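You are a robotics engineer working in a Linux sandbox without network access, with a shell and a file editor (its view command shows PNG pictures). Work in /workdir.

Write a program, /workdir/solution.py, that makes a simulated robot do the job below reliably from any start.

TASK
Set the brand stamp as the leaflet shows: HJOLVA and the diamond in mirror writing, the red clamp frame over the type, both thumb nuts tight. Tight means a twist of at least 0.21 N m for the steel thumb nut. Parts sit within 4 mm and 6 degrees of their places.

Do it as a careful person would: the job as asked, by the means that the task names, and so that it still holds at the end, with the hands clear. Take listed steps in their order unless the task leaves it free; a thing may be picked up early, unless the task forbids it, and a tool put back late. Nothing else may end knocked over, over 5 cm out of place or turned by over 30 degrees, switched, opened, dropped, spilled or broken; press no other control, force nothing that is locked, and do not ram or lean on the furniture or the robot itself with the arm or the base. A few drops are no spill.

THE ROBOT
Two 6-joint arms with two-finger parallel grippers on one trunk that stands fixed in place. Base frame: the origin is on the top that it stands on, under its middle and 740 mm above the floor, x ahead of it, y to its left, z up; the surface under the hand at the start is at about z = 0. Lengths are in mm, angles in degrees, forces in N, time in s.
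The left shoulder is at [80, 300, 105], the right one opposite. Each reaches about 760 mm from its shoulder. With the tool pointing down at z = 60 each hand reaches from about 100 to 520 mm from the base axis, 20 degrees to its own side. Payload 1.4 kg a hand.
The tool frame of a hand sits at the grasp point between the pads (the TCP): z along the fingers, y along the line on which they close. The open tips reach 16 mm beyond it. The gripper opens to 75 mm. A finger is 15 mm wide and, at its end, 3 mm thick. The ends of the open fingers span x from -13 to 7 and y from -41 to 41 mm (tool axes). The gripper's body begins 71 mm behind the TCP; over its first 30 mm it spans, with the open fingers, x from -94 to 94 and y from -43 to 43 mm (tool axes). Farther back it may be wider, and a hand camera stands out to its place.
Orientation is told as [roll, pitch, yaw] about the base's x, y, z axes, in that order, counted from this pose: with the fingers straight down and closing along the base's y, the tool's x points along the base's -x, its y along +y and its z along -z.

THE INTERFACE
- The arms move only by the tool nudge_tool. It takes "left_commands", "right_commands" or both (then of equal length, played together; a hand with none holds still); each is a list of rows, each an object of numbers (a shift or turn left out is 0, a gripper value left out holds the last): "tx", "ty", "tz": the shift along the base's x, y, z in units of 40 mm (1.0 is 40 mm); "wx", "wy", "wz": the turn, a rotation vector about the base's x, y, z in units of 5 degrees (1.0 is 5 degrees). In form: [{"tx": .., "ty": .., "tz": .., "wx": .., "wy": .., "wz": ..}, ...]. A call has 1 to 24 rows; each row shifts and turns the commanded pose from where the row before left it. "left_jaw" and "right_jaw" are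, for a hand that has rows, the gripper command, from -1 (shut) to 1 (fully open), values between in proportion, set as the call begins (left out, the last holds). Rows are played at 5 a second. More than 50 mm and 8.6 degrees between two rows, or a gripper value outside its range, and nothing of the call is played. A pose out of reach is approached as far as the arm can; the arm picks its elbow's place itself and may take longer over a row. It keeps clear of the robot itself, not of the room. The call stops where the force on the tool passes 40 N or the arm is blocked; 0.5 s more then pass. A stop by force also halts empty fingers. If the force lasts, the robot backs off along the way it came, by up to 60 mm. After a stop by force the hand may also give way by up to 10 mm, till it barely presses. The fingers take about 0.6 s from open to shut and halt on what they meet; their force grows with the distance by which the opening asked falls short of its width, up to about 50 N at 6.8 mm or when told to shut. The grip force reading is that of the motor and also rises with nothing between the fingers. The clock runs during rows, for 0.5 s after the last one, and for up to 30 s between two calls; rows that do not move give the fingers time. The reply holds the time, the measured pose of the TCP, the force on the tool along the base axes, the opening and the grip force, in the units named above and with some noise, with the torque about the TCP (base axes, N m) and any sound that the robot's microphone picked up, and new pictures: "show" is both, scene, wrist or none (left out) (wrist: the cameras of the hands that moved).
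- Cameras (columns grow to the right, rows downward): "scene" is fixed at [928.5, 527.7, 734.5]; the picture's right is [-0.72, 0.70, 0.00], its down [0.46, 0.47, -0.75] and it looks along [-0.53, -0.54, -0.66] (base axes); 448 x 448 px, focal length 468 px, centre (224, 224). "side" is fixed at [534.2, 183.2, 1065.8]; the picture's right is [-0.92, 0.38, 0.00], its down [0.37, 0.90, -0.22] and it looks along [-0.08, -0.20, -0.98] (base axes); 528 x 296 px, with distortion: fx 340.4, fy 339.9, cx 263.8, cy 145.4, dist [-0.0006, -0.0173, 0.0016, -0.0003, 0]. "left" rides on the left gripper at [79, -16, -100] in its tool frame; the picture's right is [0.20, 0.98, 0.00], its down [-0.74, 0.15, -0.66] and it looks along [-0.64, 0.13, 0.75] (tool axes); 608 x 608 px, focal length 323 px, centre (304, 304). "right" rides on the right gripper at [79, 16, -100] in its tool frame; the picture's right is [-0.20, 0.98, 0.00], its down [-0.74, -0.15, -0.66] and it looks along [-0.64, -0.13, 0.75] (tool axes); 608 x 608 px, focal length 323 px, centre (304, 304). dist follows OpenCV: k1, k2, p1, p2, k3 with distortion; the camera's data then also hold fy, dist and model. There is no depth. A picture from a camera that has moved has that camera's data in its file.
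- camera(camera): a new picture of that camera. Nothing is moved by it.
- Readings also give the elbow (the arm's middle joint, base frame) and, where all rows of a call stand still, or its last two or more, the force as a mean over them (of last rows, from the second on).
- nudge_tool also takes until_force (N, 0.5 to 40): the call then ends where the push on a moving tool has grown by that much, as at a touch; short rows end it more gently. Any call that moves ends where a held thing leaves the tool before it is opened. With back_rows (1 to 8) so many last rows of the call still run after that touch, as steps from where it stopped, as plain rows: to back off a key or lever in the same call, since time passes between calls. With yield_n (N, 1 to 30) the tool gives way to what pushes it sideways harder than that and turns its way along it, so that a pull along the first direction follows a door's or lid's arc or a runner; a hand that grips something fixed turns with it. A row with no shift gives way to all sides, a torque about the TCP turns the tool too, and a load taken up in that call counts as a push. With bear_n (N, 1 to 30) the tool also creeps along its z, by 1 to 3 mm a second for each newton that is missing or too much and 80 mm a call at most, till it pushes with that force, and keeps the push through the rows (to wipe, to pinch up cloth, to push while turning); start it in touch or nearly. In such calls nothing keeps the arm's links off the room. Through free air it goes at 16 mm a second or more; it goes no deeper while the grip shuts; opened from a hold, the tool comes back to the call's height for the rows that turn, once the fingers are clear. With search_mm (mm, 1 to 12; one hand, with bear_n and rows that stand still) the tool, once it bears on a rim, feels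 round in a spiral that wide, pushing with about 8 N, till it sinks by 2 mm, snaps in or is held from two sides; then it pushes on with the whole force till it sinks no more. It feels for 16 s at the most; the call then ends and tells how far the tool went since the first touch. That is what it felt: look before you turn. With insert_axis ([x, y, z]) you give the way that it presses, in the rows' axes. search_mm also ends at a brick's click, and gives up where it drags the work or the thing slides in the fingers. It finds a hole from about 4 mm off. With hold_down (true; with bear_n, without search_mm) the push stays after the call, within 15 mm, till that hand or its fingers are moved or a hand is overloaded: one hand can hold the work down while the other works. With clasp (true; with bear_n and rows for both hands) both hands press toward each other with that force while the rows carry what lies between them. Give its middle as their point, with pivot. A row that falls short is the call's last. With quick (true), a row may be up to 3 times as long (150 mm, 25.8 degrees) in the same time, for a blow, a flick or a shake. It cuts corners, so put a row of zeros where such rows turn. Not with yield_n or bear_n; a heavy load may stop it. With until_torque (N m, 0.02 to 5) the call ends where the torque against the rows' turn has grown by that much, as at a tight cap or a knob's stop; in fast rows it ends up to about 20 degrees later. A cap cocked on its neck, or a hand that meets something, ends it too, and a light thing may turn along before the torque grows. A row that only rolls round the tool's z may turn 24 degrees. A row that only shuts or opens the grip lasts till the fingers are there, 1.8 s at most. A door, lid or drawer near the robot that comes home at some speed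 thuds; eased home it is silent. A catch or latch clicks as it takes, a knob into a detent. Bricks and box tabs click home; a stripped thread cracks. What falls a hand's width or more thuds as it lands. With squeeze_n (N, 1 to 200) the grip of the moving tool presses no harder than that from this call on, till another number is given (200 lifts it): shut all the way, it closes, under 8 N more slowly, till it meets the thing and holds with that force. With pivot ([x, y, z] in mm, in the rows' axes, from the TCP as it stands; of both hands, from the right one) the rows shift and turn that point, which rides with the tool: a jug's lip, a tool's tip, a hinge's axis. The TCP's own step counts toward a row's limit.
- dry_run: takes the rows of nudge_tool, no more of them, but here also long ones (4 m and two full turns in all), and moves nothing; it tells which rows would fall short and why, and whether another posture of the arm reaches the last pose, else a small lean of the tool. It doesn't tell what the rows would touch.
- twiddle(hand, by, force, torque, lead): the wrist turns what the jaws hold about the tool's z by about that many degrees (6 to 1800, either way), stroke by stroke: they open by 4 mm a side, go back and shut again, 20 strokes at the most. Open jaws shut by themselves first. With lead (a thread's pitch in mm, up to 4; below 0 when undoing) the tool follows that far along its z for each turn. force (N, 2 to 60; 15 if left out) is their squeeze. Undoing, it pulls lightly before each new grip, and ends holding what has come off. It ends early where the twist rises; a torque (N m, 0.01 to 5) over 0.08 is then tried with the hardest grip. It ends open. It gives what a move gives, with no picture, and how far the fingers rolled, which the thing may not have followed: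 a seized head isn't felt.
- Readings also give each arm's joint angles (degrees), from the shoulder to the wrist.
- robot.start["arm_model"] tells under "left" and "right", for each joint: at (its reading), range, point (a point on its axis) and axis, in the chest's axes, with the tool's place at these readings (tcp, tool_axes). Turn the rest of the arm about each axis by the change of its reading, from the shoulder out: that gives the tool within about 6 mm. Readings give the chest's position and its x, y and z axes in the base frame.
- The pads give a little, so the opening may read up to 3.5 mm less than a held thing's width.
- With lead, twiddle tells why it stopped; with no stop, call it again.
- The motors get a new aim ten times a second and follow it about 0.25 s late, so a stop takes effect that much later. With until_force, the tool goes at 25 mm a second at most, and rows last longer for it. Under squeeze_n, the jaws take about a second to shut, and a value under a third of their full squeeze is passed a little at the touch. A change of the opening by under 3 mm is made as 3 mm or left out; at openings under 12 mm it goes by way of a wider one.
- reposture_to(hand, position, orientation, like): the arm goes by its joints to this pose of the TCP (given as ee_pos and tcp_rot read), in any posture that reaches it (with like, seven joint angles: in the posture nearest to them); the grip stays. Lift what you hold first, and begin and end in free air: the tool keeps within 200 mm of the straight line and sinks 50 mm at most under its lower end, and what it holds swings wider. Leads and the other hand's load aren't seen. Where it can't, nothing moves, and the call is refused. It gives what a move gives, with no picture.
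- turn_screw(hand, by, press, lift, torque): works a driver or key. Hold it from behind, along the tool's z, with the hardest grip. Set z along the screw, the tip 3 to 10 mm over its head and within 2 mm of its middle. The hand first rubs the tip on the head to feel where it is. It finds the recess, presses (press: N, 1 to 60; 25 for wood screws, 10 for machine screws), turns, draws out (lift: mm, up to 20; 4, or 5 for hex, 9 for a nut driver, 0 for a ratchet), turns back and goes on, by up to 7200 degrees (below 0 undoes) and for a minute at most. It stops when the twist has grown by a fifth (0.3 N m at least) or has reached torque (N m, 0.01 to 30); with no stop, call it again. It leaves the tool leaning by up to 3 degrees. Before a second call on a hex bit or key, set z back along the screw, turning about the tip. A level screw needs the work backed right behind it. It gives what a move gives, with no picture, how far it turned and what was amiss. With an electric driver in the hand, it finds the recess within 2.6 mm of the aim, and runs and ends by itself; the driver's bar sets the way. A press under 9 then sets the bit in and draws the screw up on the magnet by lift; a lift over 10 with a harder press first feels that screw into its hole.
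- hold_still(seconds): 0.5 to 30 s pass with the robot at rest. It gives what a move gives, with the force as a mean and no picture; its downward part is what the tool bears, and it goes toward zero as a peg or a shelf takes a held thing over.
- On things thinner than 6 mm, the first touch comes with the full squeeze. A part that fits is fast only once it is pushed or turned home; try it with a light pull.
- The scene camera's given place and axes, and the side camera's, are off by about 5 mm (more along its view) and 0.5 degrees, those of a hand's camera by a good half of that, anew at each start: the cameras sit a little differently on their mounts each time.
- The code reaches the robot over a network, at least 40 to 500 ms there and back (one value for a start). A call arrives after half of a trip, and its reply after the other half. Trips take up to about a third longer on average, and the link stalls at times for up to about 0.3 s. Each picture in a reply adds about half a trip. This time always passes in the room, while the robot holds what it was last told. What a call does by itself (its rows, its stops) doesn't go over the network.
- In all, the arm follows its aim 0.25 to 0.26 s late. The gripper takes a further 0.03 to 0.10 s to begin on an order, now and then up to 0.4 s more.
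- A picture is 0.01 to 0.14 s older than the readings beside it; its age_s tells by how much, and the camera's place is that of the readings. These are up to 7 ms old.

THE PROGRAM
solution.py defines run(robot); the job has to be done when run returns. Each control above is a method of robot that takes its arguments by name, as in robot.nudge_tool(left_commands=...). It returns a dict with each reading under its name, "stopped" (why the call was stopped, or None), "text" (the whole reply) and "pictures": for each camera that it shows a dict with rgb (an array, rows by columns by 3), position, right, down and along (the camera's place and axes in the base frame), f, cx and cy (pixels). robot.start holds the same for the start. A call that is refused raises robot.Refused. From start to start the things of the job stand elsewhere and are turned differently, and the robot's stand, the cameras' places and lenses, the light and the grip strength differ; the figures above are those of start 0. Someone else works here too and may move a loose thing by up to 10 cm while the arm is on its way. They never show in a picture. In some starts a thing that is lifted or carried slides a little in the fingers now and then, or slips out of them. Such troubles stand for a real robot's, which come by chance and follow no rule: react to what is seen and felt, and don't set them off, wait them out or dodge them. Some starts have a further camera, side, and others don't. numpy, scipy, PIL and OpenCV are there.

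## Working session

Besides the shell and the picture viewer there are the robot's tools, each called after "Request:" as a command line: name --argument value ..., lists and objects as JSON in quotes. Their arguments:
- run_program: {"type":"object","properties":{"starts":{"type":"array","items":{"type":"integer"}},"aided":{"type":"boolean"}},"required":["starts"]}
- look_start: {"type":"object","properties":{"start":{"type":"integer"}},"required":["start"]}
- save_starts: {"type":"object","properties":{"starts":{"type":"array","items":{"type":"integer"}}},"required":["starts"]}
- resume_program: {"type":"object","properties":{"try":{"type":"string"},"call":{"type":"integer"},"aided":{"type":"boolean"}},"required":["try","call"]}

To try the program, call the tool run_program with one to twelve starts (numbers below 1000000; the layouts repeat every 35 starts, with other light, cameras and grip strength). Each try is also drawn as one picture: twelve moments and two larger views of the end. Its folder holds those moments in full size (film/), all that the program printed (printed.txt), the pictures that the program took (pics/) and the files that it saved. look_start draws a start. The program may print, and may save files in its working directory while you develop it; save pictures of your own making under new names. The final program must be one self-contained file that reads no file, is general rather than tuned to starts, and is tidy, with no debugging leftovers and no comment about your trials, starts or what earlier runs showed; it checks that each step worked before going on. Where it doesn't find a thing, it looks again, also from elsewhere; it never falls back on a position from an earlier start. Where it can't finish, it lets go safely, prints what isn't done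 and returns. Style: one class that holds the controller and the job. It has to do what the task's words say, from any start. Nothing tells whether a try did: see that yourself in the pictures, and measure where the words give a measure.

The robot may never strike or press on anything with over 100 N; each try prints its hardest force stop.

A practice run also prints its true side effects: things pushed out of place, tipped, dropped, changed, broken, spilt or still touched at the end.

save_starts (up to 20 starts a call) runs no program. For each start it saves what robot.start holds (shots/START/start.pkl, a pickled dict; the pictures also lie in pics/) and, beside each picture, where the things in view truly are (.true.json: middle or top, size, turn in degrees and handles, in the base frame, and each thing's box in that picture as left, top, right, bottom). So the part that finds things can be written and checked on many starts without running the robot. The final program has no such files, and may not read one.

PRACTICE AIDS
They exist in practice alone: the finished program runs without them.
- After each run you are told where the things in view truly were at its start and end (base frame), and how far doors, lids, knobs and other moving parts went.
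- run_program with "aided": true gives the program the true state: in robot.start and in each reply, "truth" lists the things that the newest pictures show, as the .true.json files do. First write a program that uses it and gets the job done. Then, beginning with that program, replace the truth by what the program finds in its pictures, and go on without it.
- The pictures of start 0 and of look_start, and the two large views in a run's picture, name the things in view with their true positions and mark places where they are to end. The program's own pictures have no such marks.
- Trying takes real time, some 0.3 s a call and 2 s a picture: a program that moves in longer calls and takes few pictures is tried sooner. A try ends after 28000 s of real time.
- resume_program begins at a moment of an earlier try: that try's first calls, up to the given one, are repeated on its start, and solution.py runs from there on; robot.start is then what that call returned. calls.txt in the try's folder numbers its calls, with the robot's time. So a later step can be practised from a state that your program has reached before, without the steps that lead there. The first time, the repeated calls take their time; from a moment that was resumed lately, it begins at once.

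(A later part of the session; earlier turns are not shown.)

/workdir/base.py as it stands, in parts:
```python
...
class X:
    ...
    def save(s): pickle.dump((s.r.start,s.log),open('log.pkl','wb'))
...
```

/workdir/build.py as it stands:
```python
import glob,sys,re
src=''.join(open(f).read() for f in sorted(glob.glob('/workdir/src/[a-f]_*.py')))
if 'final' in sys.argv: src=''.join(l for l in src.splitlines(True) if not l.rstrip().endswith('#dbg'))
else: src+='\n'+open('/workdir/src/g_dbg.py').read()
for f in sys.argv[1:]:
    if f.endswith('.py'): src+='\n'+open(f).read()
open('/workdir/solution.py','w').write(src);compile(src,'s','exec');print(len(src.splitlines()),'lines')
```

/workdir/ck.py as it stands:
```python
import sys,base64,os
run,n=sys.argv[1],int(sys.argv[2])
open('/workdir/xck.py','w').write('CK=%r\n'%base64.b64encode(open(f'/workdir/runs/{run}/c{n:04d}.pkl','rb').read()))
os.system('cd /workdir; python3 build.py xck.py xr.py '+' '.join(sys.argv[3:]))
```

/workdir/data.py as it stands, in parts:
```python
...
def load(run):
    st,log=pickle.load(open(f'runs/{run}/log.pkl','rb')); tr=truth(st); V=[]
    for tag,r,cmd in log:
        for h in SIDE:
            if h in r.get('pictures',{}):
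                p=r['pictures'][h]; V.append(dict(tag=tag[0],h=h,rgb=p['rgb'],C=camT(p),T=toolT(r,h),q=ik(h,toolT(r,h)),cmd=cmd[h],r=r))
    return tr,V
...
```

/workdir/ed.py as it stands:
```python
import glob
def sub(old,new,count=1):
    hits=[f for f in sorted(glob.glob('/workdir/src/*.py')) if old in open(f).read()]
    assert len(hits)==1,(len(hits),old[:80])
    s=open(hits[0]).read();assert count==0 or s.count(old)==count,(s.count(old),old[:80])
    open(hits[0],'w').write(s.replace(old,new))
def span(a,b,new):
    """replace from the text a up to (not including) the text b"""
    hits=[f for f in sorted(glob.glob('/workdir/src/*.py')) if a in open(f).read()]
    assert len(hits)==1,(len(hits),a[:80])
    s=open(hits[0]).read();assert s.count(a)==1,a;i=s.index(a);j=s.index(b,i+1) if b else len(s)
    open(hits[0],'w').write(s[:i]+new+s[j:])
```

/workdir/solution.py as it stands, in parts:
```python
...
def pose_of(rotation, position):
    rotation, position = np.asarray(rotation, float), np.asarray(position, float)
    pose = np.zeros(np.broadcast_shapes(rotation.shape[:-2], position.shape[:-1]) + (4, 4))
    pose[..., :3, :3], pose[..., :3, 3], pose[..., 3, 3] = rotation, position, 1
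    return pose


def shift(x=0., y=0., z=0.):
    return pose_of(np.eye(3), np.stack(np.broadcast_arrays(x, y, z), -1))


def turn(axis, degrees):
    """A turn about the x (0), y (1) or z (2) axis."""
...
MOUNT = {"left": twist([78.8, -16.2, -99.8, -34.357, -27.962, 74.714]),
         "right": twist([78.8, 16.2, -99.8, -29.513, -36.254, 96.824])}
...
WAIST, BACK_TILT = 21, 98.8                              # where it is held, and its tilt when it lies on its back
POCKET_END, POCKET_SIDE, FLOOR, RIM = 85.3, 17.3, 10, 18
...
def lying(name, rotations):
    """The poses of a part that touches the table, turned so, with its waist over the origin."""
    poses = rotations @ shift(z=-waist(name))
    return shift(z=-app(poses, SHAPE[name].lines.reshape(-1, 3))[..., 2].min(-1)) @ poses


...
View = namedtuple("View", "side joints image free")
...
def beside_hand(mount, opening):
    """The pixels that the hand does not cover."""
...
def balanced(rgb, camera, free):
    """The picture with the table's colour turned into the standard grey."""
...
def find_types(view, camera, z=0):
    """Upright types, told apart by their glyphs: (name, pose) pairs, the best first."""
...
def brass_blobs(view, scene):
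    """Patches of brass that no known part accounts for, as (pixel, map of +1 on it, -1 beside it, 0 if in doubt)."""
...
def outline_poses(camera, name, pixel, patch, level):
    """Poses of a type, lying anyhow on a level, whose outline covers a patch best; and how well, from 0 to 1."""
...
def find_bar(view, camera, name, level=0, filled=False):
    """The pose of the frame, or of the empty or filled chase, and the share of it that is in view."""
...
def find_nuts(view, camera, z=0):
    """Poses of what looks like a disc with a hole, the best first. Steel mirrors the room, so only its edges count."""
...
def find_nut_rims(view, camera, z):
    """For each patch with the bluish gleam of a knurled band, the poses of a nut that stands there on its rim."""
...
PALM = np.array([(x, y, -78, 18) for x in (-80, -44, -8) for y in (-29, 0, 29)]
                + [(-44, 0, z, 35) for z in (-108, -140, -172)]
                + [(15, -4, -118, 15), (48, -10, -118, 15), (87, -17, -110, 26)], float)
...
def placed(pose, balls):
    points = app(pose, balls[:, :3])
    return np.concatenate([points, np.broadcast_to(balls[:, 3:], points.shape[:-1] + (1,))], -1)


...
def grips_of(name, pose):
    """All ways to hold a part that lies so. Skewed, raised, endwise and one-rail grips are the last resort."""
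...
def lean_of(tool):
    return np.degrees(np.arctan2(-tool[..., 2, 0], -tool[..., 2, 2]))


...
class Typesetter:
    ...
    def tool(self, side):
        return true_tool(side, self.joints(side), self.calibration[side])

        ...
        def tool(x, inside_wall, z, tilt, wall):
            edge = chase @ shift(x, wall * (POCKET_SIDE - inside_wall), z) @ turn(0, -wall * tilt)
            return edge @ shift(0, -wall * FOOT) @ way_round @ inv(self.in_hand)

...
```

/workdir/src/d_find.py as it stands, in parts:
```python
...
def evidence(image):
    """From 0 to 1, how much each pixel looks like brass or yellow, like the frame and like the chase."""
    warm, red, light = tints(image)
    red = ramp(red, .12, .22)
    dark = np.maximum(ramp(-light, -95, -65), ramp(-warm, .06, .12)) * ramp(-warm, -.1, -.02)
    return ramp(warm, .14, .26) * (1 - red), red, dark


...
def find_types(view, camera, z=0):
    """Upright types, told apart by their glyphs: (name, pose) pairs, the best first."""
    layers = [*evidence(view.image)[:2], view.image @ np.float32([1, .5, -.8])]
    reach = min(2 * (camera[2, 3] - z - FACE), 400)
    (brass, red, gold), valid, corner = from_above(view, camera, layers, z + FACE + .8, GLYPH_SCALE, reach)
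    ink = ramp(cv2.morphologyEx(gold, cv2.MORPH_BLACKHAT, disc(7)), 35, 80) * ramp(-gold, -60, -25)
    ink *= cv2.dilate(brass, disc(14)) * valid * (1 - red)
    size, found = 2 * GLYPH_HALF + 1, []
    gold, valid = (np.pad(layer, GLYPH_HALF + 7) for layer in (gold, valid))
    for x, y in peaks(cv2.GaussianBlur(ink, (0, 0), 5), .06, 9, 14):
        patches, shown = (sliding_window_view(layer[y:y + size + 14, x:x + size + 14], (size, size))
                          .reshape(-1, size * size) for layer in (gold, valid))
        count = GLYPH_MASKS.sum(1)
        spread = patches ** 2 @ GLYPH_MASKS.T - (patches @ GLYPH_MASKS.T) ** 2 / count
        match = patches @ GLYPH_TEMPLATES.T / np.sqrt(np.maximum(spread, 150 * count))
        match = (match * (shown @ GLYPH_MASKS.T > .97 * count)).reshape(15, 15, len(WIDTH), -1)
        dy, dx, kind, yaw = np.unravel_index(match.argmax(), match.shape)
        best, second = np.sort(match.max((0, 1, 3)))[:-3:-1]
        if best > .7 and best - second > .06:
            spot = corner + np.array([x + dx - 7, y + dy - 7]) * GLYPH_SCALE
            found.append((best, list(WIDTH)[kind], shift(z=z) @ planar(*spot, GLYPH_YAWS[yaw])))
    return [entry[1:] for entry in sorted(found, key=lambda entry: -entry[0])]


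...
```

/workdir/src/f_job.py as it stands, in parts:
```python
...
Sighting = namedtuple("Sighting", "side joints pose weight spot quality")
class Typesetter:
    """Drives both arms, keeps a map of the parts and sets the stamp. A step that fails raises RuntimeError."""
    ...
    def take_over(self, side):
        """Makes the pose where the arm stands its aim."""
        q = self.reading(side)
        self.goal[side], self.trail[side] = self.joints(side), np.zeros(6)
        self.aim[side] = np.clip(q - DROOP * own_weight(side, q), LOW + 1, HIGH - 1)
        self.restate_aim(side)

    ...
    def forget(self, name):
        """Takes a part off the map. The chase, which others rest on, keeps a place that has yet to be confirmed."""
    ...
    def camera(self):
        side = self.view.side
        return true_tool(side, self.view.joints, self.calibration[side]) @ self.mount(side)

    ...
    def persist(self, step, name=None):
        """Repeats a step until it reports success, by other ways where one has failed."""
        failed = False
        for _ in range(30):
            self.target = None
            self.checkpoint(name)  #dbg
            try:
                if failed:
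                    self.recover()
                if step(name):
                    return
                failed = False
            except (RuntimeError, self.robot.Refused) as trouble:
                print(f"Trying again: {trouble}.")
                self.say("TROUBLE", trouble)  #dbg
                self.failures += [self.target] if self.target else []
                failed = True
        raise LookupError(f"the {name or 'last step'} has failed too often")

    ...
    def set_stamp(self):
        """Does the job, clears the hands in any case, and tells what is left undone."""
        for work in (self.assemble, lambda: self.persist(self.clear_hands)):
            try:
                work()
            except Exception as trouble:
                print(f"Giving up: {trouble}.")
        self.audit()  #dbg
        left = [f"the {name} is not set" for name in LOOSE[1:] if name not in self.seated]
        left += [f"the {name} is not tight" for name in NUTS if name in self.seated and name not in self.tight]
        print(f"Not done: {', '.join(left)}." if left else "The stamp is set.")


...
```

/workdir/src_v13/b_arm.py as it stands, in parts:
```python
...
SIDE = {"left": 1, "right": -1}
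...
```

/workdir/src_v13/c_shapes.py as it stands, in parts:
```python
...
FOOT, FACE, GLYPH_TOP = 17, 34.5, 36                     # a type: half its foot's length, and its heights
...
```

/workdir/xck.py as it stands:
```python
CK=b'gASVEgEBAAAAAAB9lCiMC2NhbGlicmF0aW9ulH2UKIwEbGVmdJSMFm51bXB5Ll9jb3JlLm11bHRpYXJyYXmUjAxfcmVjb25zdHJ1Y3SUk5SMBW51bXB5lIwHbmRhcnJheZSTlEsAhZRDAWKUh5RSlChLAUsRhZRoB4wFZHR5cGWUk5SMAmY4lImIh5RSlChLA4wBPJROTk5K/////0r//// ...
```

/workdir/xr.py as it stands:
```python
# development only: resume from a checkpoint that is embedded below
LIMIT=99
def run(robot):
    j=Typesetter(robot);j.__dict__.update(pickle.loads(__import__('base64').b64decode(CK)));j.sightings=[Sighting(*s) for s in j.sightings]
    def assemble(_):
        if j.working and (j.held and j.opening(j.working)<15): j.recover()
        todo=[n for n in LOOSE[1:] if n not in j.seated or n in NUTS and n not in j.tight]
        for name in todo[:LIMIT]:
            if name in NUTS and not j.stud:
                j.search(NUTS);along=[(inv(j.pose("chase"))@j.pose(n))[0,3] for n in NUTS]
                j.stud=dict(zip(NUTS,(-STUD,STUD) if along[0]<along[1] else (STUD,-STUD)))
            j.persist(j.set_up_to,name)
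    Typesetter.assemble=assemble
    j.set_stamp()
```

Request:
run_program --starts '[234,235,236,237,238,239,240,241,242,243,244,245]' --aided false

```text
start 234: the program ran to its end; ended at 1482 s after 758 calls; force stops 0; side effects: none; picture: runs/045_start234/film.png
truly, at the start (base frame, mm): stamp chase middle [441.0, 222.0, 20.0], turned -77.0 degrees; diamond type middle [234.0, -15.0, 18.0], turned -7.0 degrees; letter a type middle [396.0, -350.0, 18.0], turned 57.0 degrees; letter v type middle [374.0, -62.0, 18.0], turned -28.0 degrees; letter l type middle [309.0, -76.0, 18.0], turned -119.0 degrees; letter o type middle [298.0, 198.0, 18.0], turned -178.0 degrees; letter j type middle [493.0, -71.0, 18.0], turned 89.0 degrees; letter h type middle [441.0, 1.0, 18.0], turned 117.0 degrees; clamp frame middle [343.0, -195.0, 5.0], turned 8.0 degrees; steel thumb nut middle [273.0, 411.0, 6.0], turned -142.0 degrees; steel thumb nut middle [267.0, -353.0, 6.0], turned -162.0 degrees; leaflet middle [648.0, 45.0, 133.0], turned -94.0 degrees; trial roll middle [690.0, -550.0, 49.0], turned -130.0 degrees
truly, at the end (base frame, mm): stamp chase middle [441.0, 222.0, 20.0], turned -77.0 degrees; diamond type middle [423.0, 296.0, 28.0], turned -77.0 degrees; letter a type middle [429.0, 273.0, 28.0], turned -77.0 degrees; letter v type middle [435.0, 247.0, 28.0], turned -77.0 degrees; letter l type middle [440.0, 223.0, 28.0], turned -77.0 degrees; letter o type middle [446.0, 199.0, 28.0], turned 103.0 degrees; letter j type middle [452.0, 175.0, 28.0], turned -77.0 degrees; letter h type middle [457.0, 153.0, 28.0], turned 103.0 degrees; clamp frame middle [440.0, 223.0, 23.0], turned 103.0 degrees; steel thumb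 nut middle [414.0, 339.0, 33.0], turned -132.0 degrees; steel thumb nut middle [468.0, 105.0, 33.0], turned -169.0 degrees
The stamp is set.

start 235: the program ran to its end; ended at 1717 s after 796 calls; force stops 0; side effects: none; picture: runs/045_start235/film.png
truly, at the start (base frame, mm): stamp chase middle [394.0, 94.0, 20.0], turned -85.0 degrees; diamond type middle [345.0, -319.0, 18.0], turned -12.0 degrees; letter a type middle [316.0, -133.0, 18.0], turned 144.0 degrees; letter v type middle [258.0, 154.0, 18.0], turned 103.0 degrees; letter l type middle [498.0, 111.0, 18.0], turned -82.0 degrees; letter o type middle [322.0, 366.0, 18.0], turned -32.0 degrees; letter j type middle [314.0, -221.0, 18.0], turned -54.0 degrees; letter h type middle [261.0, 412.0, 18.0], turned -98.0 degrees; clamp frame middle [210.0, -28.0, 5.0], turned 102.0 degrees; steel thumb nut middle [478.0, 374.0, 6.0], turned 23.0 degrees; steel thumb nut middle [434.0, -98.0, 6.0], turned 32.0 degrees; leaflet middle [649.0, 32.0, 133.0], turned -88.0 degrees; trial roll middle [690.0, -500.0, 49.0], turned -130.0 degrees
truly, at the end (base frame, mm): stamp chase middle [394.0, 94.0, 20.0], turned -85.0 degrees; diamond type middle [387.0, 170.0, 28.0], turned 95.0 degrees; letter a type middle [389.0, 146.0, 28.0], turned -85.0 degrees; letter v type middle [391.0, 119.0, 28.0], turned -85.0 degrees; letter l type middle [393.0, 95.0, 28.0], turned -85.0 degrees; letter o type middle [396.0, 70.0, 28.0], turned -85.0 degrees; letter j type middle [398.0, 46.0, 28.0], turned -85.0 degrees; letter h type middle [400.0, 24.0, 28.0], turned 95.0 degrees; clamp frame middle [394.0, 93.0, 23.0], turned 95.0 degrees; steel thumb nut middle [383.0, 213.0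, 33.0], turned -15.0 degrees; steel thumb nut middle [405.0, -26.0, 33.0], turned 34.0 degrees
Trying again: the A was not seen under the hand.
The stamp is set.

start 236: the program ran to its end; ended at 1511 s after 747 calls; force stops 0; side effects: none; picture: runs/045_start236/film.png
truly, at the start (base frame, mm): stamp chase middle [400.0, 37.0, 20.0], turned 132.0 degrees; diamond type middle [329.0, -9.0, 18.0], turned -125.0 degrees; letter a type middle [480.0, -214.0, 18.0], turned -152.0 degrees; letter v type middle [179.0, -51.0, 18.0], turned 85.0 degrees; letter l type middle [612.0, -351.0, 18.0], turned -21.0 degrees; letter o type middle [59.0, 129.0, 18.0], turned -18.0 degrees; letter j type middle [407.0, -209.0, 18.0], turned 94.0 degrees; letter h type middle [219.0, 84.0, 18.0], turned 90.0 degrees; clamp frame middle [380.0, -328.0, 5.0], turned -52.0 degrees; steel thumb nut middle [148.0, 39.0, 6.0], turned -30.0 degrees; steel thumb nut middle [586.0, -184.0, 6.0], turned -117.0 degrees; leaflet middle [573.0, 127.0, 133.0], turned -49.0 degrees
truly, at the end (base frame, mm): stamp chase middle [400.0, 36.0, 20.0], turned 132.0 degrees; diamond type middle [451.0, -20.0, 28.0], turned -48.0 degrees; letter a type middle [435.0, -3.0, 28.0], turned 132.0 degrees; letter v type middle [417.0, 18.0, 28.0], turned 132.0 degrees; letter l type middle [401.0, 36.0, 28.0], turned 132.0 degrees; letter o type middle [385.0, 54.0, 28.0], turned -48.0 degrees; letter j type middle [369.0, 73.0, 28.0], turned 132.0 degrees; letter h type middle [353.0, 89.0, 28.0], turned 132.0 degrees; clamp frame middle [400.0, 37.0, 23.0], turned 132.0 degrees; steel thumb nut middle [321.0, 126.0, 33.0], turned 15.0 degrees; steel thumb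 nut middle [480.0, -53.0, 33.0], turned -152.0 degrees; leaflet middle [573.0, 127.0, 133.0], turned -49.0 degrees
Trying again: the nut 1 does not sit in the fingers as it should.
The stamp is set.

start 237: the program ran to its end; ended at 1393 s after 772 calls; force stops 0; side effects: none; picture: runs/045_start237/film.png
truly, at the start (base frame, mm): stamp chase middle [330.0, 50.0, 20.0], turned -90.0 degrees; diamond type middle [438.0, -5.0, 18.0], turned -104.0 degrees; letter a type middle [396.0, -245.0, 18.0], turned -11.0 degrees; letter v type middle [183.0, 288.0, 18.0], turned -123.0 degrees; letter l type middle [475.0, 107.0, 18.0], turned -29.0 degrees; letter o type middle [92.0, 18.0, 18.0], turned 54.0 degrees; letter j type middle [104.0, -167.0, 18.0], turned -102.0 degrees; letter h type middle [293.0, 261.0, 18.0], turned -177.0 degrees; clamp frame middle [219.0, 16.0, 5.0], turned -78.0 degrees; steel thumb nut middle [312.0, 394.0, 6.0], turned 9.0 degrees; steel thumb nut middle [236.0, -354.0, 6.0], turned -93.0 degrees; leaflet middle [610.0, 138.0, 133.0], turned -89.0 degrees; trial roll middle [640.0, -500.0, 49.0], turned -130.0 degrees
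truly, at the end (base frame, mm): stamp chase middle [330.0, 50.0, 20.0], turned -90.0 degrees; diamond type middle [330.0, 126.0, 28.0], turned -90.0 degrees; letter a type middle [330.0, 103.0, 28.0], turned -90.0 degrees; letter v type middle [330.0, 75.0, 28.0], turned -90.0 degrees; letter l type middle [330.0, 51.0, 28.0], turned -90.0 degrees; letter o type middle [330.0, 26.0, 28.0], turned 90.0 degrees; letter j type middle [330.0, 2.0, 28.0], turned -90.0 degrees; letter h type middle [330.0, -20.0, 28.0], turned 90.0 degrees; clamp frame middle [329.0, 49.0, 23.0], turned -90.0 degrees; steel thumb nut middle [330.0, 170.0, 33.0], turned -49.0 degrees; steel thumb nut middle [330.0, -70.0, 33.0], turned -134.0 degrees; leaflet middle [610.0, 138.0, 133.0], turned -89.0 degrees
The stamp is set.

start 238: the program ran to its end; ended at 963 s after 483 calls; force stops 0; side effects: none; picture: runs/045_start238/film.png
truly, at the start (base frame, mm): stamp chase middle [363.0, 50.0, 20.0], turned -84.0 degrees; diamond type middle [207.0, -125.0, 18.0], turned 60.0 degrees; letter a type middle [330.0, -172.0, 18.0], turned 55.0 degrees; letter v type middle [459.0, 39.0, 18.0], turned 158.0 degrees; letter l type middle [316.0, -277.0, 18.0], turned 124.0 degrees; letter o type middle [328.0, 273.0, 18.0], turned 107.0 degrees; letter j type middle [155.0, 4.0, 18.0], turned 23.0 degrees; letter h type middle [457.0, 116.0, 18.0], turned -174.0 degrees; clamp frame middle [265.0, 50.0, 5.0], turned -90.0 degrees; steel thumb nut middle [185.0, 160.0, 6.0], turned -137.0 degrees; steel thumb nut middle [485.0, -201.0, 6.0], turned -82.0 degrees; leaflet middle [609.0, 62.0, 133.0], turned -88.0 degrees; trial roll middle [690.0, -500.0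, 49.0], turned -130.0 degrees
truly, at the end (base frame, mm): stamp chase middle [363.0, 50.0, 20.0], turned -84.0 degrees; diamond type middle [355.0, 126.0, 28.0], turned 96.0 degrees; letter a type middle [357.0, 103.0, 28.0], turned -84.0 degrees; letter v type middle [360.0, 75.0, 28.0], turned -84.0 degrees; letter l type middle [363.0, 52.0, 28.0], turned -84.0 degrees; letter o type middle [366.0, 27.0, 28.0], turned 96.0 degrees; letter j type middle [368.0, 3.0, 28.0], turned -84.0 degrees; letter h type middle [162.0, 69.0, 15.0], turned -30.0 degrees; clamp frame middle [265.0, 50.0, 5.0], turned -90.0 degrees; steel thumb nut middle [185.0, 160.0, 6.0], turned -137.0 degrees; steel thumb nut middle [485.0, -201.0, 6.0], turned -82.0 degrees; leaflet middle [609.0, 62.0, 133.0], turned -88.0 degrees
Trying again: the A was not seen under the hand.
Trying again: the left arm was stopped: stopped in row 12 (left hand): the held thing left the tool; the commanded pose is now the measured one.
Trying again: the L does not sit in the fingers as it should.
Trying again: the left arm was stopped: stopped in row 6 (left hand): the held thing left the tool; the commanded pose is now the measured one.
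Trying again: the left arm was stopped: stopped in row 15 (left hand): the held thing left the tool; the commanded pose is now the measured one.
Giving up: OpenCV(4.12.0) /io/opencv/modules/imgproc/src/imgwarp.cpp:1703: error: (-215:Assertion failed) !_map1.empty() in function 'remap'
.
Not done: the H is not set, the frame is not set, the nut 1 is not set, the nut 2 is not set.

start 239: the program ran to its end; ended at 1354 s after 668 calls; force stops 0; side effects: none; picture: runs/045_start239/film.png
truly, at the start (base frame, mm): stamp chase middle [438.0, 115.0, 20.0], turned -134.0 degrees; diamond type middle [161.0, 225.0, 18.0], turned 18.0 degrees; letter a type middle [427.0, -30.0, 18.0], turned 108.0 degrees; letter v type middle [495.0, 13.0, 18.0], turned -77.0 degrees; letter l type middle [245.0, 137.0, 18.0], turned -167.0 degrees; letter o type middle [681.0, 208.0, 18.0], turned -24.0 degrees; letter j type middle [251.0, -20.0, 18.0], turned 152.0 degrees; letter h type middle [592.0, 156.0, 18.0], turned 42.0 degrees; clamp frame middle [409.0, 368.0, 5.0], turned -169.0 degrees; steel thumb nut middle [542.0, 307.0, 6.0], turned -87.0 degrees; steel thumb nut middle [287.0, -121.0, 6.0], turned -36.0 degrees; leaflet middle [653.0, -38.0, 133.0], turned -139.0 degrees
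truly, at the end (base frame, mm): stamp chase middle [438.0, 116.0, 20.0], turned -134.0 degrees; diamond type middle [490.0, 171.0, 28.0], turned -134.0 degrees; letter a type middle [474.0, 154.0, 28.0], turned -134.0 degrees; letter v type middle [455.0, 134.0, 28.0], turned -134.0 degrees; letter l type middle [438.0, 117.0, 28.0], turned -134.0 degrees; letter o type middle [421.0, 98.0, 28.0], turned 46.0 degrees; letter j type middle [405.0, 81.0, 28.0], turned -134.0 degrees; letter h type middle [389.0, 64.0, 28.0], turned 46.0 degrees; clamp frame middle [437.0, 116.0, 23.0], turned -134.0 degrees; steel thumb nut middle [521.0, 202.0, 33.0], turned -108.0 degrees; steel thumb nut middle [355.0, 29.0, 33.0], turned -21.0 degrees; trial roll middle [276.0, -488.0, 49.0], turned -175.0 degrees
Trying again: the A does not sit in the fingers as it should.
The stamp is set.

start 240: the program ran to its end; ended at 1543 s after 744 calls; force stops 0; side effects: none; picture: runs/045_start240/film.png
truly, at the start (base frame, mm): stamp chase middle [491.0, 56.0, 20.0], turned -124.0 degrees; diamond type middle [261.0, -4.0, 18.0], turned -167.0 degrees; letter a type middle [304.0, -56.0, 18.0], turned 149.0 degrees; letter v type middle [645.0, 199.0, 18.0], turned -12.0 degrees; letter l type middle [206.0, 69.0, 18.0], turned 117.0 degrees; letter o type middle [537.0, 390.0, 18.0], turned -138.0 degrees; letter j type middle [151.0, -19.0, 18.0], turned 0.0 degrees; letter h type middle [313.0, 268.0, 18.0], turned -28.0 degrees; clamp frame middle [375.0, 153.0, 5.0], turned -118.0 degrees; steel thumb nut middle [314.0, 400.0, 6.0], turned -27.0 degrees; steel thumb nut middle [209.0, -90.0, 6.0], turned -12.0 degrees; trial roll middle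 [276.0, -488.0, 49.0], turned -175.0 degrees; leaflet middle [565.0, -155.0, 133.0], turned -135.0 degrees
truly, at the end (base frame, mm): stamp chase middle [491.0, 56.0, 20.0], turned -124.0 degrees; diamond type middle [533.0, 119.0, 28.0], turned -124.0 degrees; letter a type middle [520.0, 99.0, 28.0], turned -124.0 degrees; letter v type middle [505.0, 76.0, 28.0], turned -124.0 degrees; letter l type middle [491.0, 56.0, 28.0], turned -124.0 degrees; letter o type middle [477.0, 36.0, 28.0], turned 56.0 degrees; letter j type middle [464.0, 16.0, 28.0], turned -124.0 degrees; letter h type middle [451.0, -3.0, 28.0], turned -124.0 degrees; clamp frame middle [490.0, 55.0, 23.0], turned -124.0 degrees; steel thumb nut middle [558.0, 155.0, 33.0], turned -21.0 degrees; steel thumb nut middle [423.0, -43.0, 33.0], turned 10.0 degrees; trial roll middle [276.0, -488.0, 49.0], turned -175.0 degrees; leaflet middle [565.0, -155.0, 133.0], turned -135.0 degrees
The stamp is set.

start 241: the program ran to its end; ended at 1353 s after 686 calls; force stops 0; side effects: none; picture: runs/045_start241/film.png
truly, at the start (base frame, mm): stamp chase middle [406.0, 71.0, 20.0], turned -90.0 degrees; diamond type middle [348.0, -362.0, 18.0], turned 49.0 degrees; letter a type middle [529.0, -185.0, 18.0], turned -59.0 degrees; letter v type middle [314.0, 296.0, 18.0], turned 131.0 degrees; letter l type middle [236.0, -135.0, 18.0], turned 28.0 degrees; letter o type middle [151.0, 192.0, 18.0], turned -84.0 degrees; letter j type middle [170.0, -217.0, 18.0], turned -9.0 degrees; letter h type middle [492.0, 196.0, 18.0], turned 133.0 degrees; clamp frame middle [276.0, 44.0, 5.0], turned -101.0 degrees; steel thumb nut middle [170.0, 54.0, 6.0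], turned 163.0 degrees; steel thumb nut middle [138.0, -134.0, 6.0], turned -58.0 degrees; leaflet middle [640.0, 75.0, 133.0], turned -91.0 degrees; trial roll middle [690.0, -500.0, 49.0], turned -130.0 degrees
truly, at the end (base frame, mm): stamp chase middle [406.0, 71.0, 20.0], turned -90.0 degrees; diamond type middle [406.0, 147.0, 28.0], turned 90.0 degrees; letter a type middle [406.0, 124.0, 28.0], turned -90.0 degrees; letter v type middle [406.0, 96.0, 28.0], turned -90.0 degrees; letter l type middle [406.0, 72.0, 28.0], turned -90.0 degrees; letter o type middle [406.0, 47.0, 28.0], turned -90.0 degrees; letter j type middle [406.0, 23.0, 28.0], turned -90.0 degrees; letter h type middle [406.0, 1.0, 28.0], turned 90.0 degrees; clamp frame middle [406.0, 71.0, 23.0], turned -90.0 degrees; steel thumb nut middle [407.0, 191.0, 33.0], turned -139.0 degrees; steel thumb nut middle [406.0, -49.0, 33.0], turned -36.0 degrees; leaflet middle [640.0, 75.0, 133.0], turned -91.0 degrees
The stamp is set.

start 242: the program ran to its end; ended at 1884 s after 911 calls; force stops 0; side effects: none; picture: runs/045_start242/film.png
truly, at the start (base frame, mm): stamp chase middle [404.0, -84.0, 20.0], turned -169.0 degrees; diamond type middle [181.0, -223.0, 18.0], turned -41.0 degrees; letter a type middle [322.0, -198.0, 18.0], turned 38.0 degrees; letter v type middle [535.0, 208.0, 18.0], turned -173.0 degrees; letter l type middle [472.0, 147.0, 18.0], turned -37.0 degrees; letter o type middle [748.0, -2.0, 18.0], turned 2.0 degrees; letter j type middle [197.0, -144.0, 18.0], turned -103.0 degrees; letter h type middle [644.0, -176.0, 18.0], turned 122.0 degrees; clamp frame middle [452.0, 30.0, 5.0], turned 180.0 degrees; steel thumb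 nut middle [799.0, 131.0, 6.0], turned 37.0 degrees; steel thumb nut middle [222.0, 158.0, 6.0], turned -15.0 degrees; leaflet middle [455.0, -356.0, 133.0], turned -178.0 degrees
truly, at the end (base frame, mm): stamp chase middle [404.0, -84.0, 20.0], turned -169.0 degrees; diamond type middle [479.0, -69.0, 28.0], turned 11.0 degrees; letter a type middle [456.0, -74.0, 28.0], turned -169.0 degrees; letter v type middle [429.0, -79.0, 28.0], turned -169.0 degrees; letter l type middle [405.0, -84.0, 28.0], turned -169.0 degrees; letter o type middle [381.0, -89.0, 28.0], turned 11.0 degrees; letter j type middle [357.0, -94.0, 28.0], turned -169.0 degrees; letter h type middle [335.0, -98.0, 28.0], turned -169.0 degrees; clamp frame middle [404.0, -85.0, 23.0], turned -169.0 degrees; steel thumb nut middle [522.0, -61.0, 33.0], turned 49.0 degrees; steel thumb nut middle [286.0, -108.0, 33.0], turned 167.0 degrees; leaflet middle [455.0, -356.0, 133.0], turned -178.0 degrees; trial roll middle [-100.0, -390.0, 49.0], turned 140.0 degrees
Trying again: the frame was not seen under the hand.
Trying again: the fingers did not get down beside the O.
The stamp is set.

start 243: the program ran to its end; ended at 1356 s after 604 calls; force stops 0; side effects: none; picture: runs/045_start243/film.png
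truly, at the start (base frame, mm): stamp chase middle [371.0, 27.0, 20.0], turned -92.0 degrees; diamond type middle [311.0, -310.0, 18.0], turned -140.0 degrees; letter a type middle [149.0, -66.0, 18.0], turned 177.0 degrees; letter v type middle [469.0, 112.0, 18.0], turned 41.0 degrees; letter l type middle [466.0, -109.0, 18.0], turned -76.0 degrees; letter o type middle [381.0, 226.0, 18.0], turned -75.0 degrees; letter j type middle [207.0, -123.0, 18.0], turned 168.0 degrees; letter h type middle [467.0, 267.0, 18.0], turned -138.0 degrees; clamp frame middle [232.0, 119.0, 5.0], turned -95.0 degrees; steel thumb nut middle [420.0, 322.0, 6.0], turned -82.0 degrees; steel thumb nut middle [280.0, -124.0, 6.0], turned 41.0 degrees; leaflet middle [624.0, 47.0, 133.0], turned -85.0 degrees; trial roll middle [690.0, -500.0, 49.0], turned -130.0 degrees
truly, at the end (base frame, mm): stamp chase middle [371.0, 27.0, 20.0], turned -92.0 degrees; diamond type middle [373.0, 103.0, 28.0], turned -92.0 degrees; letter a type middle [372.0, 79.0, 28.0], turned -92.0 degrees; letter v type middle [371.0, 52.0, 28.0], turned -92.0 degrees; letter l type middle [370.0, 28.0, 28.0], turned -92.0 degrees; letter o type middle [370.0, 3.0, 28.0], turned -92.0 degrees; letter j type middle [369.0, -21.0, 28.0], turned -92.0 degrees; letter h type middle [368.0, -44.0, 28.0], turned 88.0 degrees; clamp frame middle [370.0, 27.0, 23.0], turned -92.0 degrees; steel thumb nut middle [375.0, 147.0, 33.0], turned -119.0 degrees; steel thumb nut middle [366.0, -93.0, 33.0], turned 18.0 degrees
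The stamp is set.

start 244: the program ran to its end; ended at 1567 s after 860 calls; force stops 0; side effects: none; picture: runs/045_start244/film.png
truly, at the start (base frame, mm): stamp chase middle [468.0, -94.0, 20.0], turned -174.0 degrees; diamond type middle [277.0, -245.0, 18.0], turned -9.0 degrees; letter a type middle [137.0, -32.0, 18.0], turned 86.0 degrees; letter v type middle [588.0, -191.0, 18.0], turned -37.0 degrees; letter l type middle [124.0, -116.0, 18.0], turned -98.0 degrees; letter o type middle [676.0, -93.0, 18.0], turned -76.0 degrees; letter j type middle [370.0, 179.0, 18.0], turned 14.0 degrees; letter h type middle [598.0, 107.0, 18.0], turned 135.0 degrees; clamp frame middle [505.0, 24.0, 5.0], turned 176.0 degrees; steel thumb nut middle [466.0, 152.0, 6.0], turned 122.0 degrees; steel thumb nut middle [242.0, 128.0, 6.0], turned -18.0 degrees; leaflet middle [571.0, -342.0, 133.0], turned -178.0 degrees
truly, at the end (base frame, mm): stamp chase middle [468.0, -94.0, 20.0], turned -174.0 degrees; diamond type middle [543.0, -86.0, 28.0], turned 6.0 degrees; letter a type middle [520.0, -88.0, 28.0], turned -174.0 degrees; letter v type middle [492.0, -91.0, 28.0], turned -174.0 degrees; letter l type middle [469.0, -94.0, 28.0], turned -174.0 degrees; letter o type middle [444.0, -96.0, 28.0], turned 6.0 degrees; letter j type middle [420.0, -99.0, 28.0], turned -174.0 degrees; letter h type middle [397.0, -101.0, 28.0], turned -174.0 degrees; clamp frame middle [467.0, -94.0, 23.0], turned -174.0 degrees; steel thumb nut middle [587.0, -82.0, 33.0], turned 80.0 degrees; steel thumb nut middle [348.0, -106.0, 33.0], turned -57.0 degrees; leaflet middle [571.0, -342.0, 133.0], turned -178.0 degrees; trial roll middle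 [-100.0, -390.0, 49.0], turned 140.0 degrees
The stamp is set.

start 245: the program ran to its end; ended at 1626 s after 857 calls; force stops 0; side effects: none; picture: runs/045_start245/film.png
truly, at the start (base frame, mm): stamp chase middle [644.0, -152.0, 20.0], turned -10.0 degrees; diamond type middle [263.0, -133.0, 18.0], turned 11.0 degrees; letter a type middle [594.0, 17.0, 18.0], turned -3.0 degrees; letter v type middle [550.0, 146.0, 18.0], turned -149.0 degrees; letter l type middle [37.0, -141.0, 18.0], turned -72.0 degrees; letter o type middle [656.0, 87.0, 18.0], turned -126.0 degrees; letter j type middle [403.0, -183.0, 18.0], turned 174.0 degrees; letter h type middle [367.0, -99.0, 18.0], turned -84.0 degrees; clamp frame middle [368.0, 87.0, 5.0], turned -1.0 degrees; steel thumb nut middle [474.0, -45.0, 6.0], turned -89.0 degrees; steel thumb nut middle [80.0, 0.0, 6.0], turned -148.0 degrees; leaflet middle [411.0, -351.0, 133.0], turned -177.0 degrees
truly, at the end (base frame, mm): stamp chase middle [395.0, -116.0, 20.0], turned -15.0 degrees; diamond type middle [322.0, -97.0, 28.0], turned -15.0 degrees; letter a type middle [344.0, -103.0, 28.0], turned -15.0 degrees; letter v type middle [371.0, -110.0, 28.0], turned -15.0 degrees; letter l type middle [394.0, -116.0, 28.0], turned -15.0 degrees; letter o type middle [418.0, -123.0, 28.0], turned 165.0 degrees; letter j type middle [441.0, -129.0, 28.0], turned -15.0 degrees; letter h type middle [463.0, -135.0, 28.0], turned 165.0 degrees; clamp frame middle [394.0, -116.0, 23.0], turned -15.0 degrees; steel thumb nut middle [511.0, -147.0, 33.0], turned -103.0 degrees; steel thumb nut middle [279.0, -85.0, 33.0], turned -30.0 degrees; leaflet middle [411.0, -351.0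, 133.0], turned -177.0 degrees; trial roll middle [-100.0, -390.0, 49.0], turned 140.0 degrees
Trying again: the right hand would come too close to the robot.
The stamp is set.
```

```bash
cd /workdir && ls runs/045_start238 && tail -22 runs/045_start238/calls.txt | cut -c1-170 && ls runs/045_start238/pics | tail -12 && python3 - <<'EOF'
import glob,json
for f in sorted(glob.glob('runs/045_start238/pics/*.json'))[-6:]:
    d=json.load(open(f));print(f[-16:],{k:d[k] for k in ('position','along') if k in d})
EOF
```

```text
calls.txt
film
film.png
pics
printed.txt
solution.py
462 919.2 s nudge_tool
463 921.0 s nudge_tool
464 922.3 s nudge_tool
465 923.9 s nudge_tool
466 927.0 s nudge_tool
467 929.1 s nudge_tool
468 930.1 s reposture_to
469 931.1 s nudge_tool
470 938.5 s nudge_tool
471 939.5 s reposture_to
472 943.7 s nudge_tool
473 944.8 s reposture_to
474 945.0 s dry_run
475 946.0 s nudge_tool
476 949.5 s nudge_tool
477 951.0 s nudge_tool
478 952.0 s nudge_tool
479 953.6 s nudge_tool
480 955.3 s nudge_tool
481 957.7 s nudge_tool
482 962.1 s nudge_tool
483 963.3 s reposture_to
503_left.json
503_left.png
505_left.json
505_left.png
513_left.json
513_left.png
524_left.json
524_left.png
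530_right.json
530_right.png
533_right.json
533_right.png
cs/503_left.json {'position': [335.8, 55.3, 167.9], 'along': [0.7767, -0.2818, -0.5632]}
cs/505_left.json {'position': [339.3, 53.1, 132.5], 'along': [0.7683, -0.2952, -0.568]}
cs/513_left.json {'position': [192.2, 138.1, 172.3], 'along': [-0.2888, -0.7528, -0.5916]}
cs/524_left.json {'position': [229.3, 144.3, 215.4], 'along': [-0.1404, -0.8546, -0.4999]}
s/530_right.json {'position': [74.5, -88.7, 81.9], 'along': [0.6342, 0.7701, -0.069]}
s/533_right.json {'position': [86.0, -68.7, 49.8], 'along': [0.6291, 0.7751, -0.0591]}
```

```bash
cd /workdir && rm -f v/a.png && python3 - <<'EOF'
from PIL import Image
fs=['513_left','524_left','530_right','533_right']
o=Image.new('RGB',(4*380,380))
for i,f in enumerate(fs): o.paste(Image.open(f'runs/045_start238/pics/{f}.png').resize((380,380)),(380*i,0))
o.save('v/a.png')
EOF
```

```text
(no output)
```

View /workdir/v/a.png

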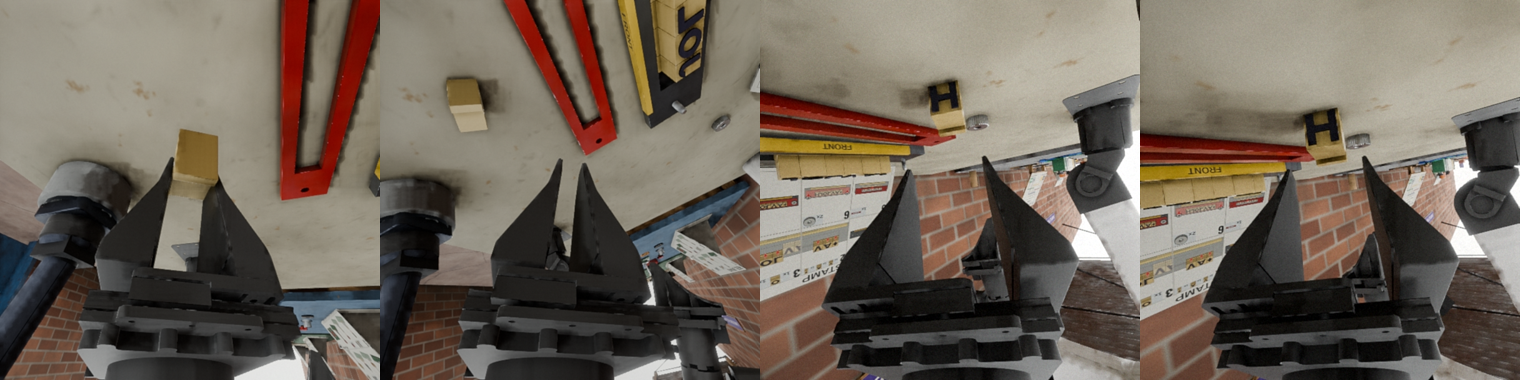

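```bash
cd /workdir && cat > t90.py <<'EOF'
import json,traceback,numpy as np
from PIL import Image
from solution import *
d=json.load(open('runs/045_start238/pics/533_right.json'));rgb=np.array(Image.open('runs/045_start238/pics/533_right.png').convert('RGB'))
cam0=pose_of(np.c_[d['right'],d['down'],d['along']],d['position'])
for dz in (12,6,0,-10,-20,-35):
    cam=shift(z=dz)@cam0;free=beside_hand(MOUNT['right'],50);v=View('right',None,balanced(rgb,cam,free),free);res=[]
    for nm,f in dict(types=lambda:find_types(v,cam),t10=lambda:find_types(v,cam,FLOOR),t18=lambda:find_types(v,cam,RIM),chase=lambda:find_bar(v,cam,'chase'),frame=lambda:find_bar(v,cam,'frame',40),
                     nuts=lambda:find_nuts(v,cam),n46=lambda:find_nuts(v,cam,46),rims=lambda:find_nut_rims(v,cam,27),blobs=lambda:[outline_poses(cam,'H',*b,0) for b in brass_blobs(v,[])]).items():
        try: f()
        except Exception as e: res.append((nm,type(e).__name__,[t.name for t in traceback.extract_tb(e.__traceback__)][2:]))
    print('camera z %.0f'%cam[2,3],res)
g=grips_of('H',lying('H',turn(0,BACK_TILT)[None])[0]);P=lying('H',turn(0,BACK_TILT)[None])[0]
c=(P@g.tool@MOUNT['right'])[:,2,3];b=placed(P@g.tool,PALM);ok=(b[...,2]-b[...,3]).min(-1)>0
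print('lowest camera at the grip',c[ok].min(),np.unique(lean_of((P@g.tool)[ok][c[ok]<40]).round()))
EOF
OMP_NUM_THREADS=1 python3 t90.py
```

```text
camera z 62 []
camera z 56 []
camera z 50 [('t18', 'error', ['find_types', 'from_above', 'lookup'])]
camera z 40 [('t10', 'error', ['find_types', 'from_above', 'lookup']), ('t18', 'error', ['find_types', 'from_above', 'lookup'])]
camera z 30 [('types', 'error', ['find_types', 'from_above', 'lookup']), ('t10', 'error', ['find_types', 'from_above', 'lookup']), ('t18', 'error', ['find_types', 'from_above', 'lookup'])]
camera z 15 [('types', 'error', ['find_types', 'from_above', 'lookup']), ('t10', 'error', ['find_types', 'from_above', 'lookup']), ('t18', 'error', ['find_types', 'from_above', 'lookup'])]
lowest camera at the grip 26.039083241166853 [45. 50.]/workdir/solution.py:629: RuntimeWarning: invalid value encountered in cast
  for outline, boxes in zip(outlines, np.round(16 * corners).astype(np.int32).reshape(-1, 2, 8, 2)):
```

```bash
cd /workdir && cat > p33.py <<'EOF'
from ed import *
sub('''    layers = [*evidence(view.image)[:2], view.image @ np.float32([1, .5, -.8])]
    reach = min(2 * (camera[2, 3] - z - FACE), 400)
''','''    reach = min(2 * (camera[2, 3] - z - FACE), 400)
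    if reach < 20:
        return []
    layers = [*evidence(view.image)[:2], view.image @ np.float32([1, .5, -.8])]
''')
sub('''    """Upright types, told apart by their glyphs: (name, pose) pairs, the best first."""''',
    '''    """Upright types whose glyphs the camera looks down on: (name, pose) pairs, the best first."""''')
sub('''            except (RuntimeError, self.robot.Refused) as trouble:
                print(f"Trying again: {trouble}.")
''','''            except (RuntimeError, ValueError, KeyError, cv2.error, self.robot.Refused) as trouble:
                print(f"Trying again: {trouble}.")
                isinstance(trouble, RuntimeError) or self.say("EXC", __import__("traceback").format_exc())  #dbg
''')
sub('''                print(f"Giving up: {trouble}.")
''','''                print(f"Giving up: {trouble}.")
                self.say("EXC", __import__("traceback").format_exc())  #dbg
''')
EOF
python3 p33.py && python3 build.py final && OMP_NUM_THREADS=1 python3 t90.py 2>&1 | head -6 && python3 build.py
```

```text
2495 lines
/workdir/solution.py:631: RuntimeWarning: invalid value encountered in cast
  for outline, boxes in zip(outlines, np.round(16 * corners).astype(np.int32).reshape(-1, 2, 8, 2)):
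camera z 62 []
camera z 56 []
camera z 50 []
camera z 40 []
2576 lines
```

Request:
run_program --starts '[238]' --aided false

```text
start 238: the program ran to its end; ended at 1501 s after 690 calls; force stops 0; side effects: none; picture: runs/046_start238/film.png
truly, at the start (base frame, mm): stamp chase middle [363.0, 50.0, 20.0], turned -84.0 degrees; diamond type middle [207.0, -125.0, 18.0], turned 60.0 degrees; letter a type middle [330.0, -172.0, 18.0], turned 55.0 degrees; letter v type middle [459.0, 39.0, 18.0], turned 158.0 degrees; letter l type middle [316.0, -277.0, 18.0], turned 124.0 degrees; letter o type middle [328.0, 273.0, 18.0], turned 107.0 degrees; letter j type middle [155.0, 4.0, 18.0], turned 23.0 degrees; letter h type middle [457.0, 116.0, 18.0], turned -174.0 degrees; clamp frame middle [265.0, 50.0, 5.0], turned -90.0 degrees; steel thumb nut middle [185.0, 160.0, 6.0], turned -137.0 degrees; steel thumb nut middle [485.0, -201.0, 6.0], turned -82.0 degrees; leaflet middle [609.0, 62.0, 133.0], turned -88.0 degrees; trial roll middle [690.0, -500.0, 49.0], turned -130.0 degrees
truly, at the end (base frame, mm): stamp chase middle [363.0, 50.0, 20.0], turned -84.0 degrees; diamond type middle [355.0, 126.0, 28.0], turned 96.0 degrees; letter a type middle [357.0, 103.0, 28.0], turned -84.0 degrees; letter v type middle [360.0, 75.0, 28.0], turned -84.0 degrees; letter l type middle [363.0, 51.0, 28.0], turned -84.0 degrees; letter o type middle [366.0, 27.0, 28.0], turned 96.0 degrees; letter j type middle [368.0, 3.0, 28.0], turned -84.0 degrees; letter h type middle [371.0, -20.0, 28.0], turned 96.0 degrees; clamp frame middle [363.0, 49.0, 23.0], turned -84.0 degrees; steel thumb nut middle [350.0, 170.0, 33.0], turned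 -26.0 degrees; steel thumb nut middle [376.0, -69.0, 33.0], turned -56.0 degrees; leaflet middle [609.0, 62.0, 133.0], turned -88.0 degrees
Trying again: the right arm was stopped: stopped in row 13 (right hand): the held thing left the tool; the commanded pose is now the measured one.
The stamp is set.
```

```bash
cd /workdir && grep "CHECKPOINT" runs/046_start238/log.txt | grep " H$" ; cat > x238.py <<'EOF'
def run(robot):
    j=Typesetter(robot);j.__dict__.update(pickle.loads(__import__('base64').b64decode(CK)));j.sightings=[Sighting(*s) for s in j.sightings]
    def assemble(_):
        j.aim={}
        for side in SIDE: j.take_over(side)
        j.forget('H');j.last_at['H']=np.array([170.,90.]);j.held=None;j.working='left';j.in_doubt=True
        j.persist(j.set_up_to,'H')
    Typesetter.assemble=assemble
    j.set_stamp()
EOF
N=$(grep "CHECKPOINT" runs/046_start238/log.txt | grep " H$" | head -1 | awk '{print $3}'); python3 ck.py 046_start238 $N x238.py
```

```text
 648 CHECKPOINT 317 H
2603 lines
```

Request:
resume_program --try "045_start238" --call 469 --aided false

```text
start 238: the program ran to its end; ended at 1127 s after 98 calls; force stops 0; side effects: none; picture: runs/047_start238/film.png
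truly, at the start (base frame, mm): stamp chase middle [363.0, 50.0, 20.0], turned -84.0 degrees; diamond type middle [207.0, -125.0, 18.0], turned 60.0 degrees; letter a type middle [330.0, -172.0, 18.0], turned 55.0 degrees; letter v type middle [459.0, 39.0, 18.0], turned 158.0 degrees; letter l type middle [316.0, -277.0, 18.0], turned 124.0 degrees; letter o type middle [328.0, 273.0, 18.0], turned 107.0 degrees; letter j type middle [155.0, 4.0, 18.0], turned 23.0 degrees; letter h type middle [457.0, 116.0, 18.0], turned -174.0 degrees; clamp frame middle [265.0, 50.0, 5.0], turned -90.0 degrees; steel thumb nut middle [185.0, 160.0, 6.0], turned -137.0 degrees; steel thumb nut middle [485.0, -201.0, 6.0], turned -82.0 degrees; leaflet middle [609.0, 62.0, 133.0], turned -88.0 degrees; trial roll middle [690.0, -500.0, 49.0], turned -130.0 degrees
truly, at the end (base frame, mm): stamp chase middle [363.0, 50.0, 20.0], turned -84.0 degrees; diamond type middle [355.0, 126.0, 28.0], turned 96.0 degrees; letter a type middle [357.0, 103.0, 28.0], turned -84.0 degrees; letter v type middle [361.0, 75.0, 28.0], turned -84.0 degrees; letter l type middle [363.0, 52.0, 28.0], turned -84.0 degrees; letter o type middle [366.0, 27.0, 28.0], turned 96.0 degrees; letter j type middle [368.0, 3.0, 28.0], turned -84.0 degrees; letter h type middle [371.0, -20.0, 28.0], turned -84.0 degrees; clamp frame middle [265.0, 50.0, 5.0], turned -90.0 degrees; steel thumb nut middle [185.0, 160.0, 6.0], turned -137.0 degrees; steel thumb nut middle [485.0, -201.0, 6.0], turned -82.0 degrees; leaflet middle [609.0, 62.0, 133.0], turned -88.0 degrees
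Not done: the frame is not set, the nut 1 is not set, the nut 2 is not set.
```

```bash
cd /workdir; grep -v "  no \|  blob\|  saw\|look\|  chase\|  down\|  hover" runs/047_start238/log.txt | head -40 | cut -c1-150
```

```text
 933 CHECKPOINT 2 H
 943   seat diamond [ 0.1 -0.2 -0.7 -0.6  0.1 -0.3] ray 0.5
 943   seat A [ 0.4  1.3 -2.6 -0.  -0.4 -0.2] ray 2.8
 943   seat V [ 0.1  0.7 -1.7 -0.4 -0.1 -0. ] ray 1.9
 943   seat L [ 0.2 -0.1 -0.5 -0.3  0.2 -0.1] ray 0.4
 943   seat O [ 0.1  1.  -2.5 -0.2  0.1 -0.2] ray 2.6
 943   seat J [-0.3 -0.8  0.4 -0.6 -0.3  0.3] ray -0.8
 950   astray H [172.3  84.6  16.5  95.5 -26.  -22.6] tilt 98 q 1.00 n 29
 950 PLAN H 10.0 right [  0.   11.3  27.3 -41.4  41.4  82.9] 0.0 49.0 False
 963   astray H [173.1  88.7  17.7  97.2 -26.4 -21.8] tilt 100 q 0.97 n 87
 967   astray H [175.1  88.7  14.8  92.1 -26.7 -25. ] tilt 95 q 0.88 n 122
 971 CHECKPOINT 18 H
 971 PLAN H 16.2 right [  0.   11.1  22.  -65.5  65.5  71.6] 0.0 49.0 False
 977   astray H [171.6  86.6  16.1  95.9 -24.9 -22.9] tilt 98 q 1.00 n 74
 982   astray H [171.9  86.6  16.9  96.5 -25.4 -22.3] tilt 99 q 1.00 n 83
 985   pre [ 0.1 -0.   0.   0.2  0.2 -0.2]
 987   shut 24.8
 991 RELAY H [170.4  78.   18.   96.3 -25.8 -22.1] 14
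 994   in hand [ 0.   0.5 -0.2  0.1  0.   0. ] q 0.91 n 69 ray 0.3
1011   astray H [169.2  71.9  15.7  96.  -25.6 -22.1] tilt 99 q 0.94 n 66
1011 CHECKPOINT 41 H
1011 PLAN H 14.0 right [  0.   11.3  27.2 -41.7  41.7  82.8] 0.0 49.0 False
1018   astray H [169.9  72.5  17.6  96.6 -26.4 -21.7] tilt 99 q 0.96 n 89
1022   astray H [170.2  72.5  17.9  96.6 -27.1 -22. ] tilt 99 q 0.94 n 121
1027   pre [-1.2  0.9 -0.1  0.  -0.3  0.1]
1029   shut 24.5
1032 RELAY H [ 135.5   26.8    5.1   10.6  -18.3 -118.9] -36
1041   in hand [ 0.1  0.2  0.4 -1.2 -0.1 -0.2] q 0.87 n 76 ray -0.1
1059 CHECKPOINT 65 H
1059 PLAN H 4.4 left [ -0.8   0.   32.4   0.  -20.    0. ] 0.0 50.0 True
1082   pre [ 0.7 -0.5  0.4  0.   0.3 -0. ]
1084   shut 25.5
1088 FIT H
1093   in hand [ 0.1 -0.2  0.2 -0.4 -0.3 -0.4] q 0.99 n 81 ray -0.1
1107   wall [73.  -1.1 10.6  5.7 -0.2 -0.1]
1111   packed [72.4 -1.3  7.9 -0.5  0.2 -0.2] x 70.9
1118   seat H [ 1.2 -0.2 -1.9 -0.2 -0.1  0. ] ray 2.2
1118 CHECKPOINT 94 None
1127 MAP {'chase': [363.2, 51.7, -83.7], 'frame': [264.8, 51.1, 90.0], 'nut 1': [184.1, 160.9, -0.1], 'nut 2': [485.5, -200.2, 3.8]}
1127 CAL left [0.41, -0.01, 0.33, 3.52, -1.61, -3.48, 17.37, 4.99, -1.86, -0.01, -0.48, -0.58, -0.15, -2.02, -0.15, -0.07, -0.06]
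```

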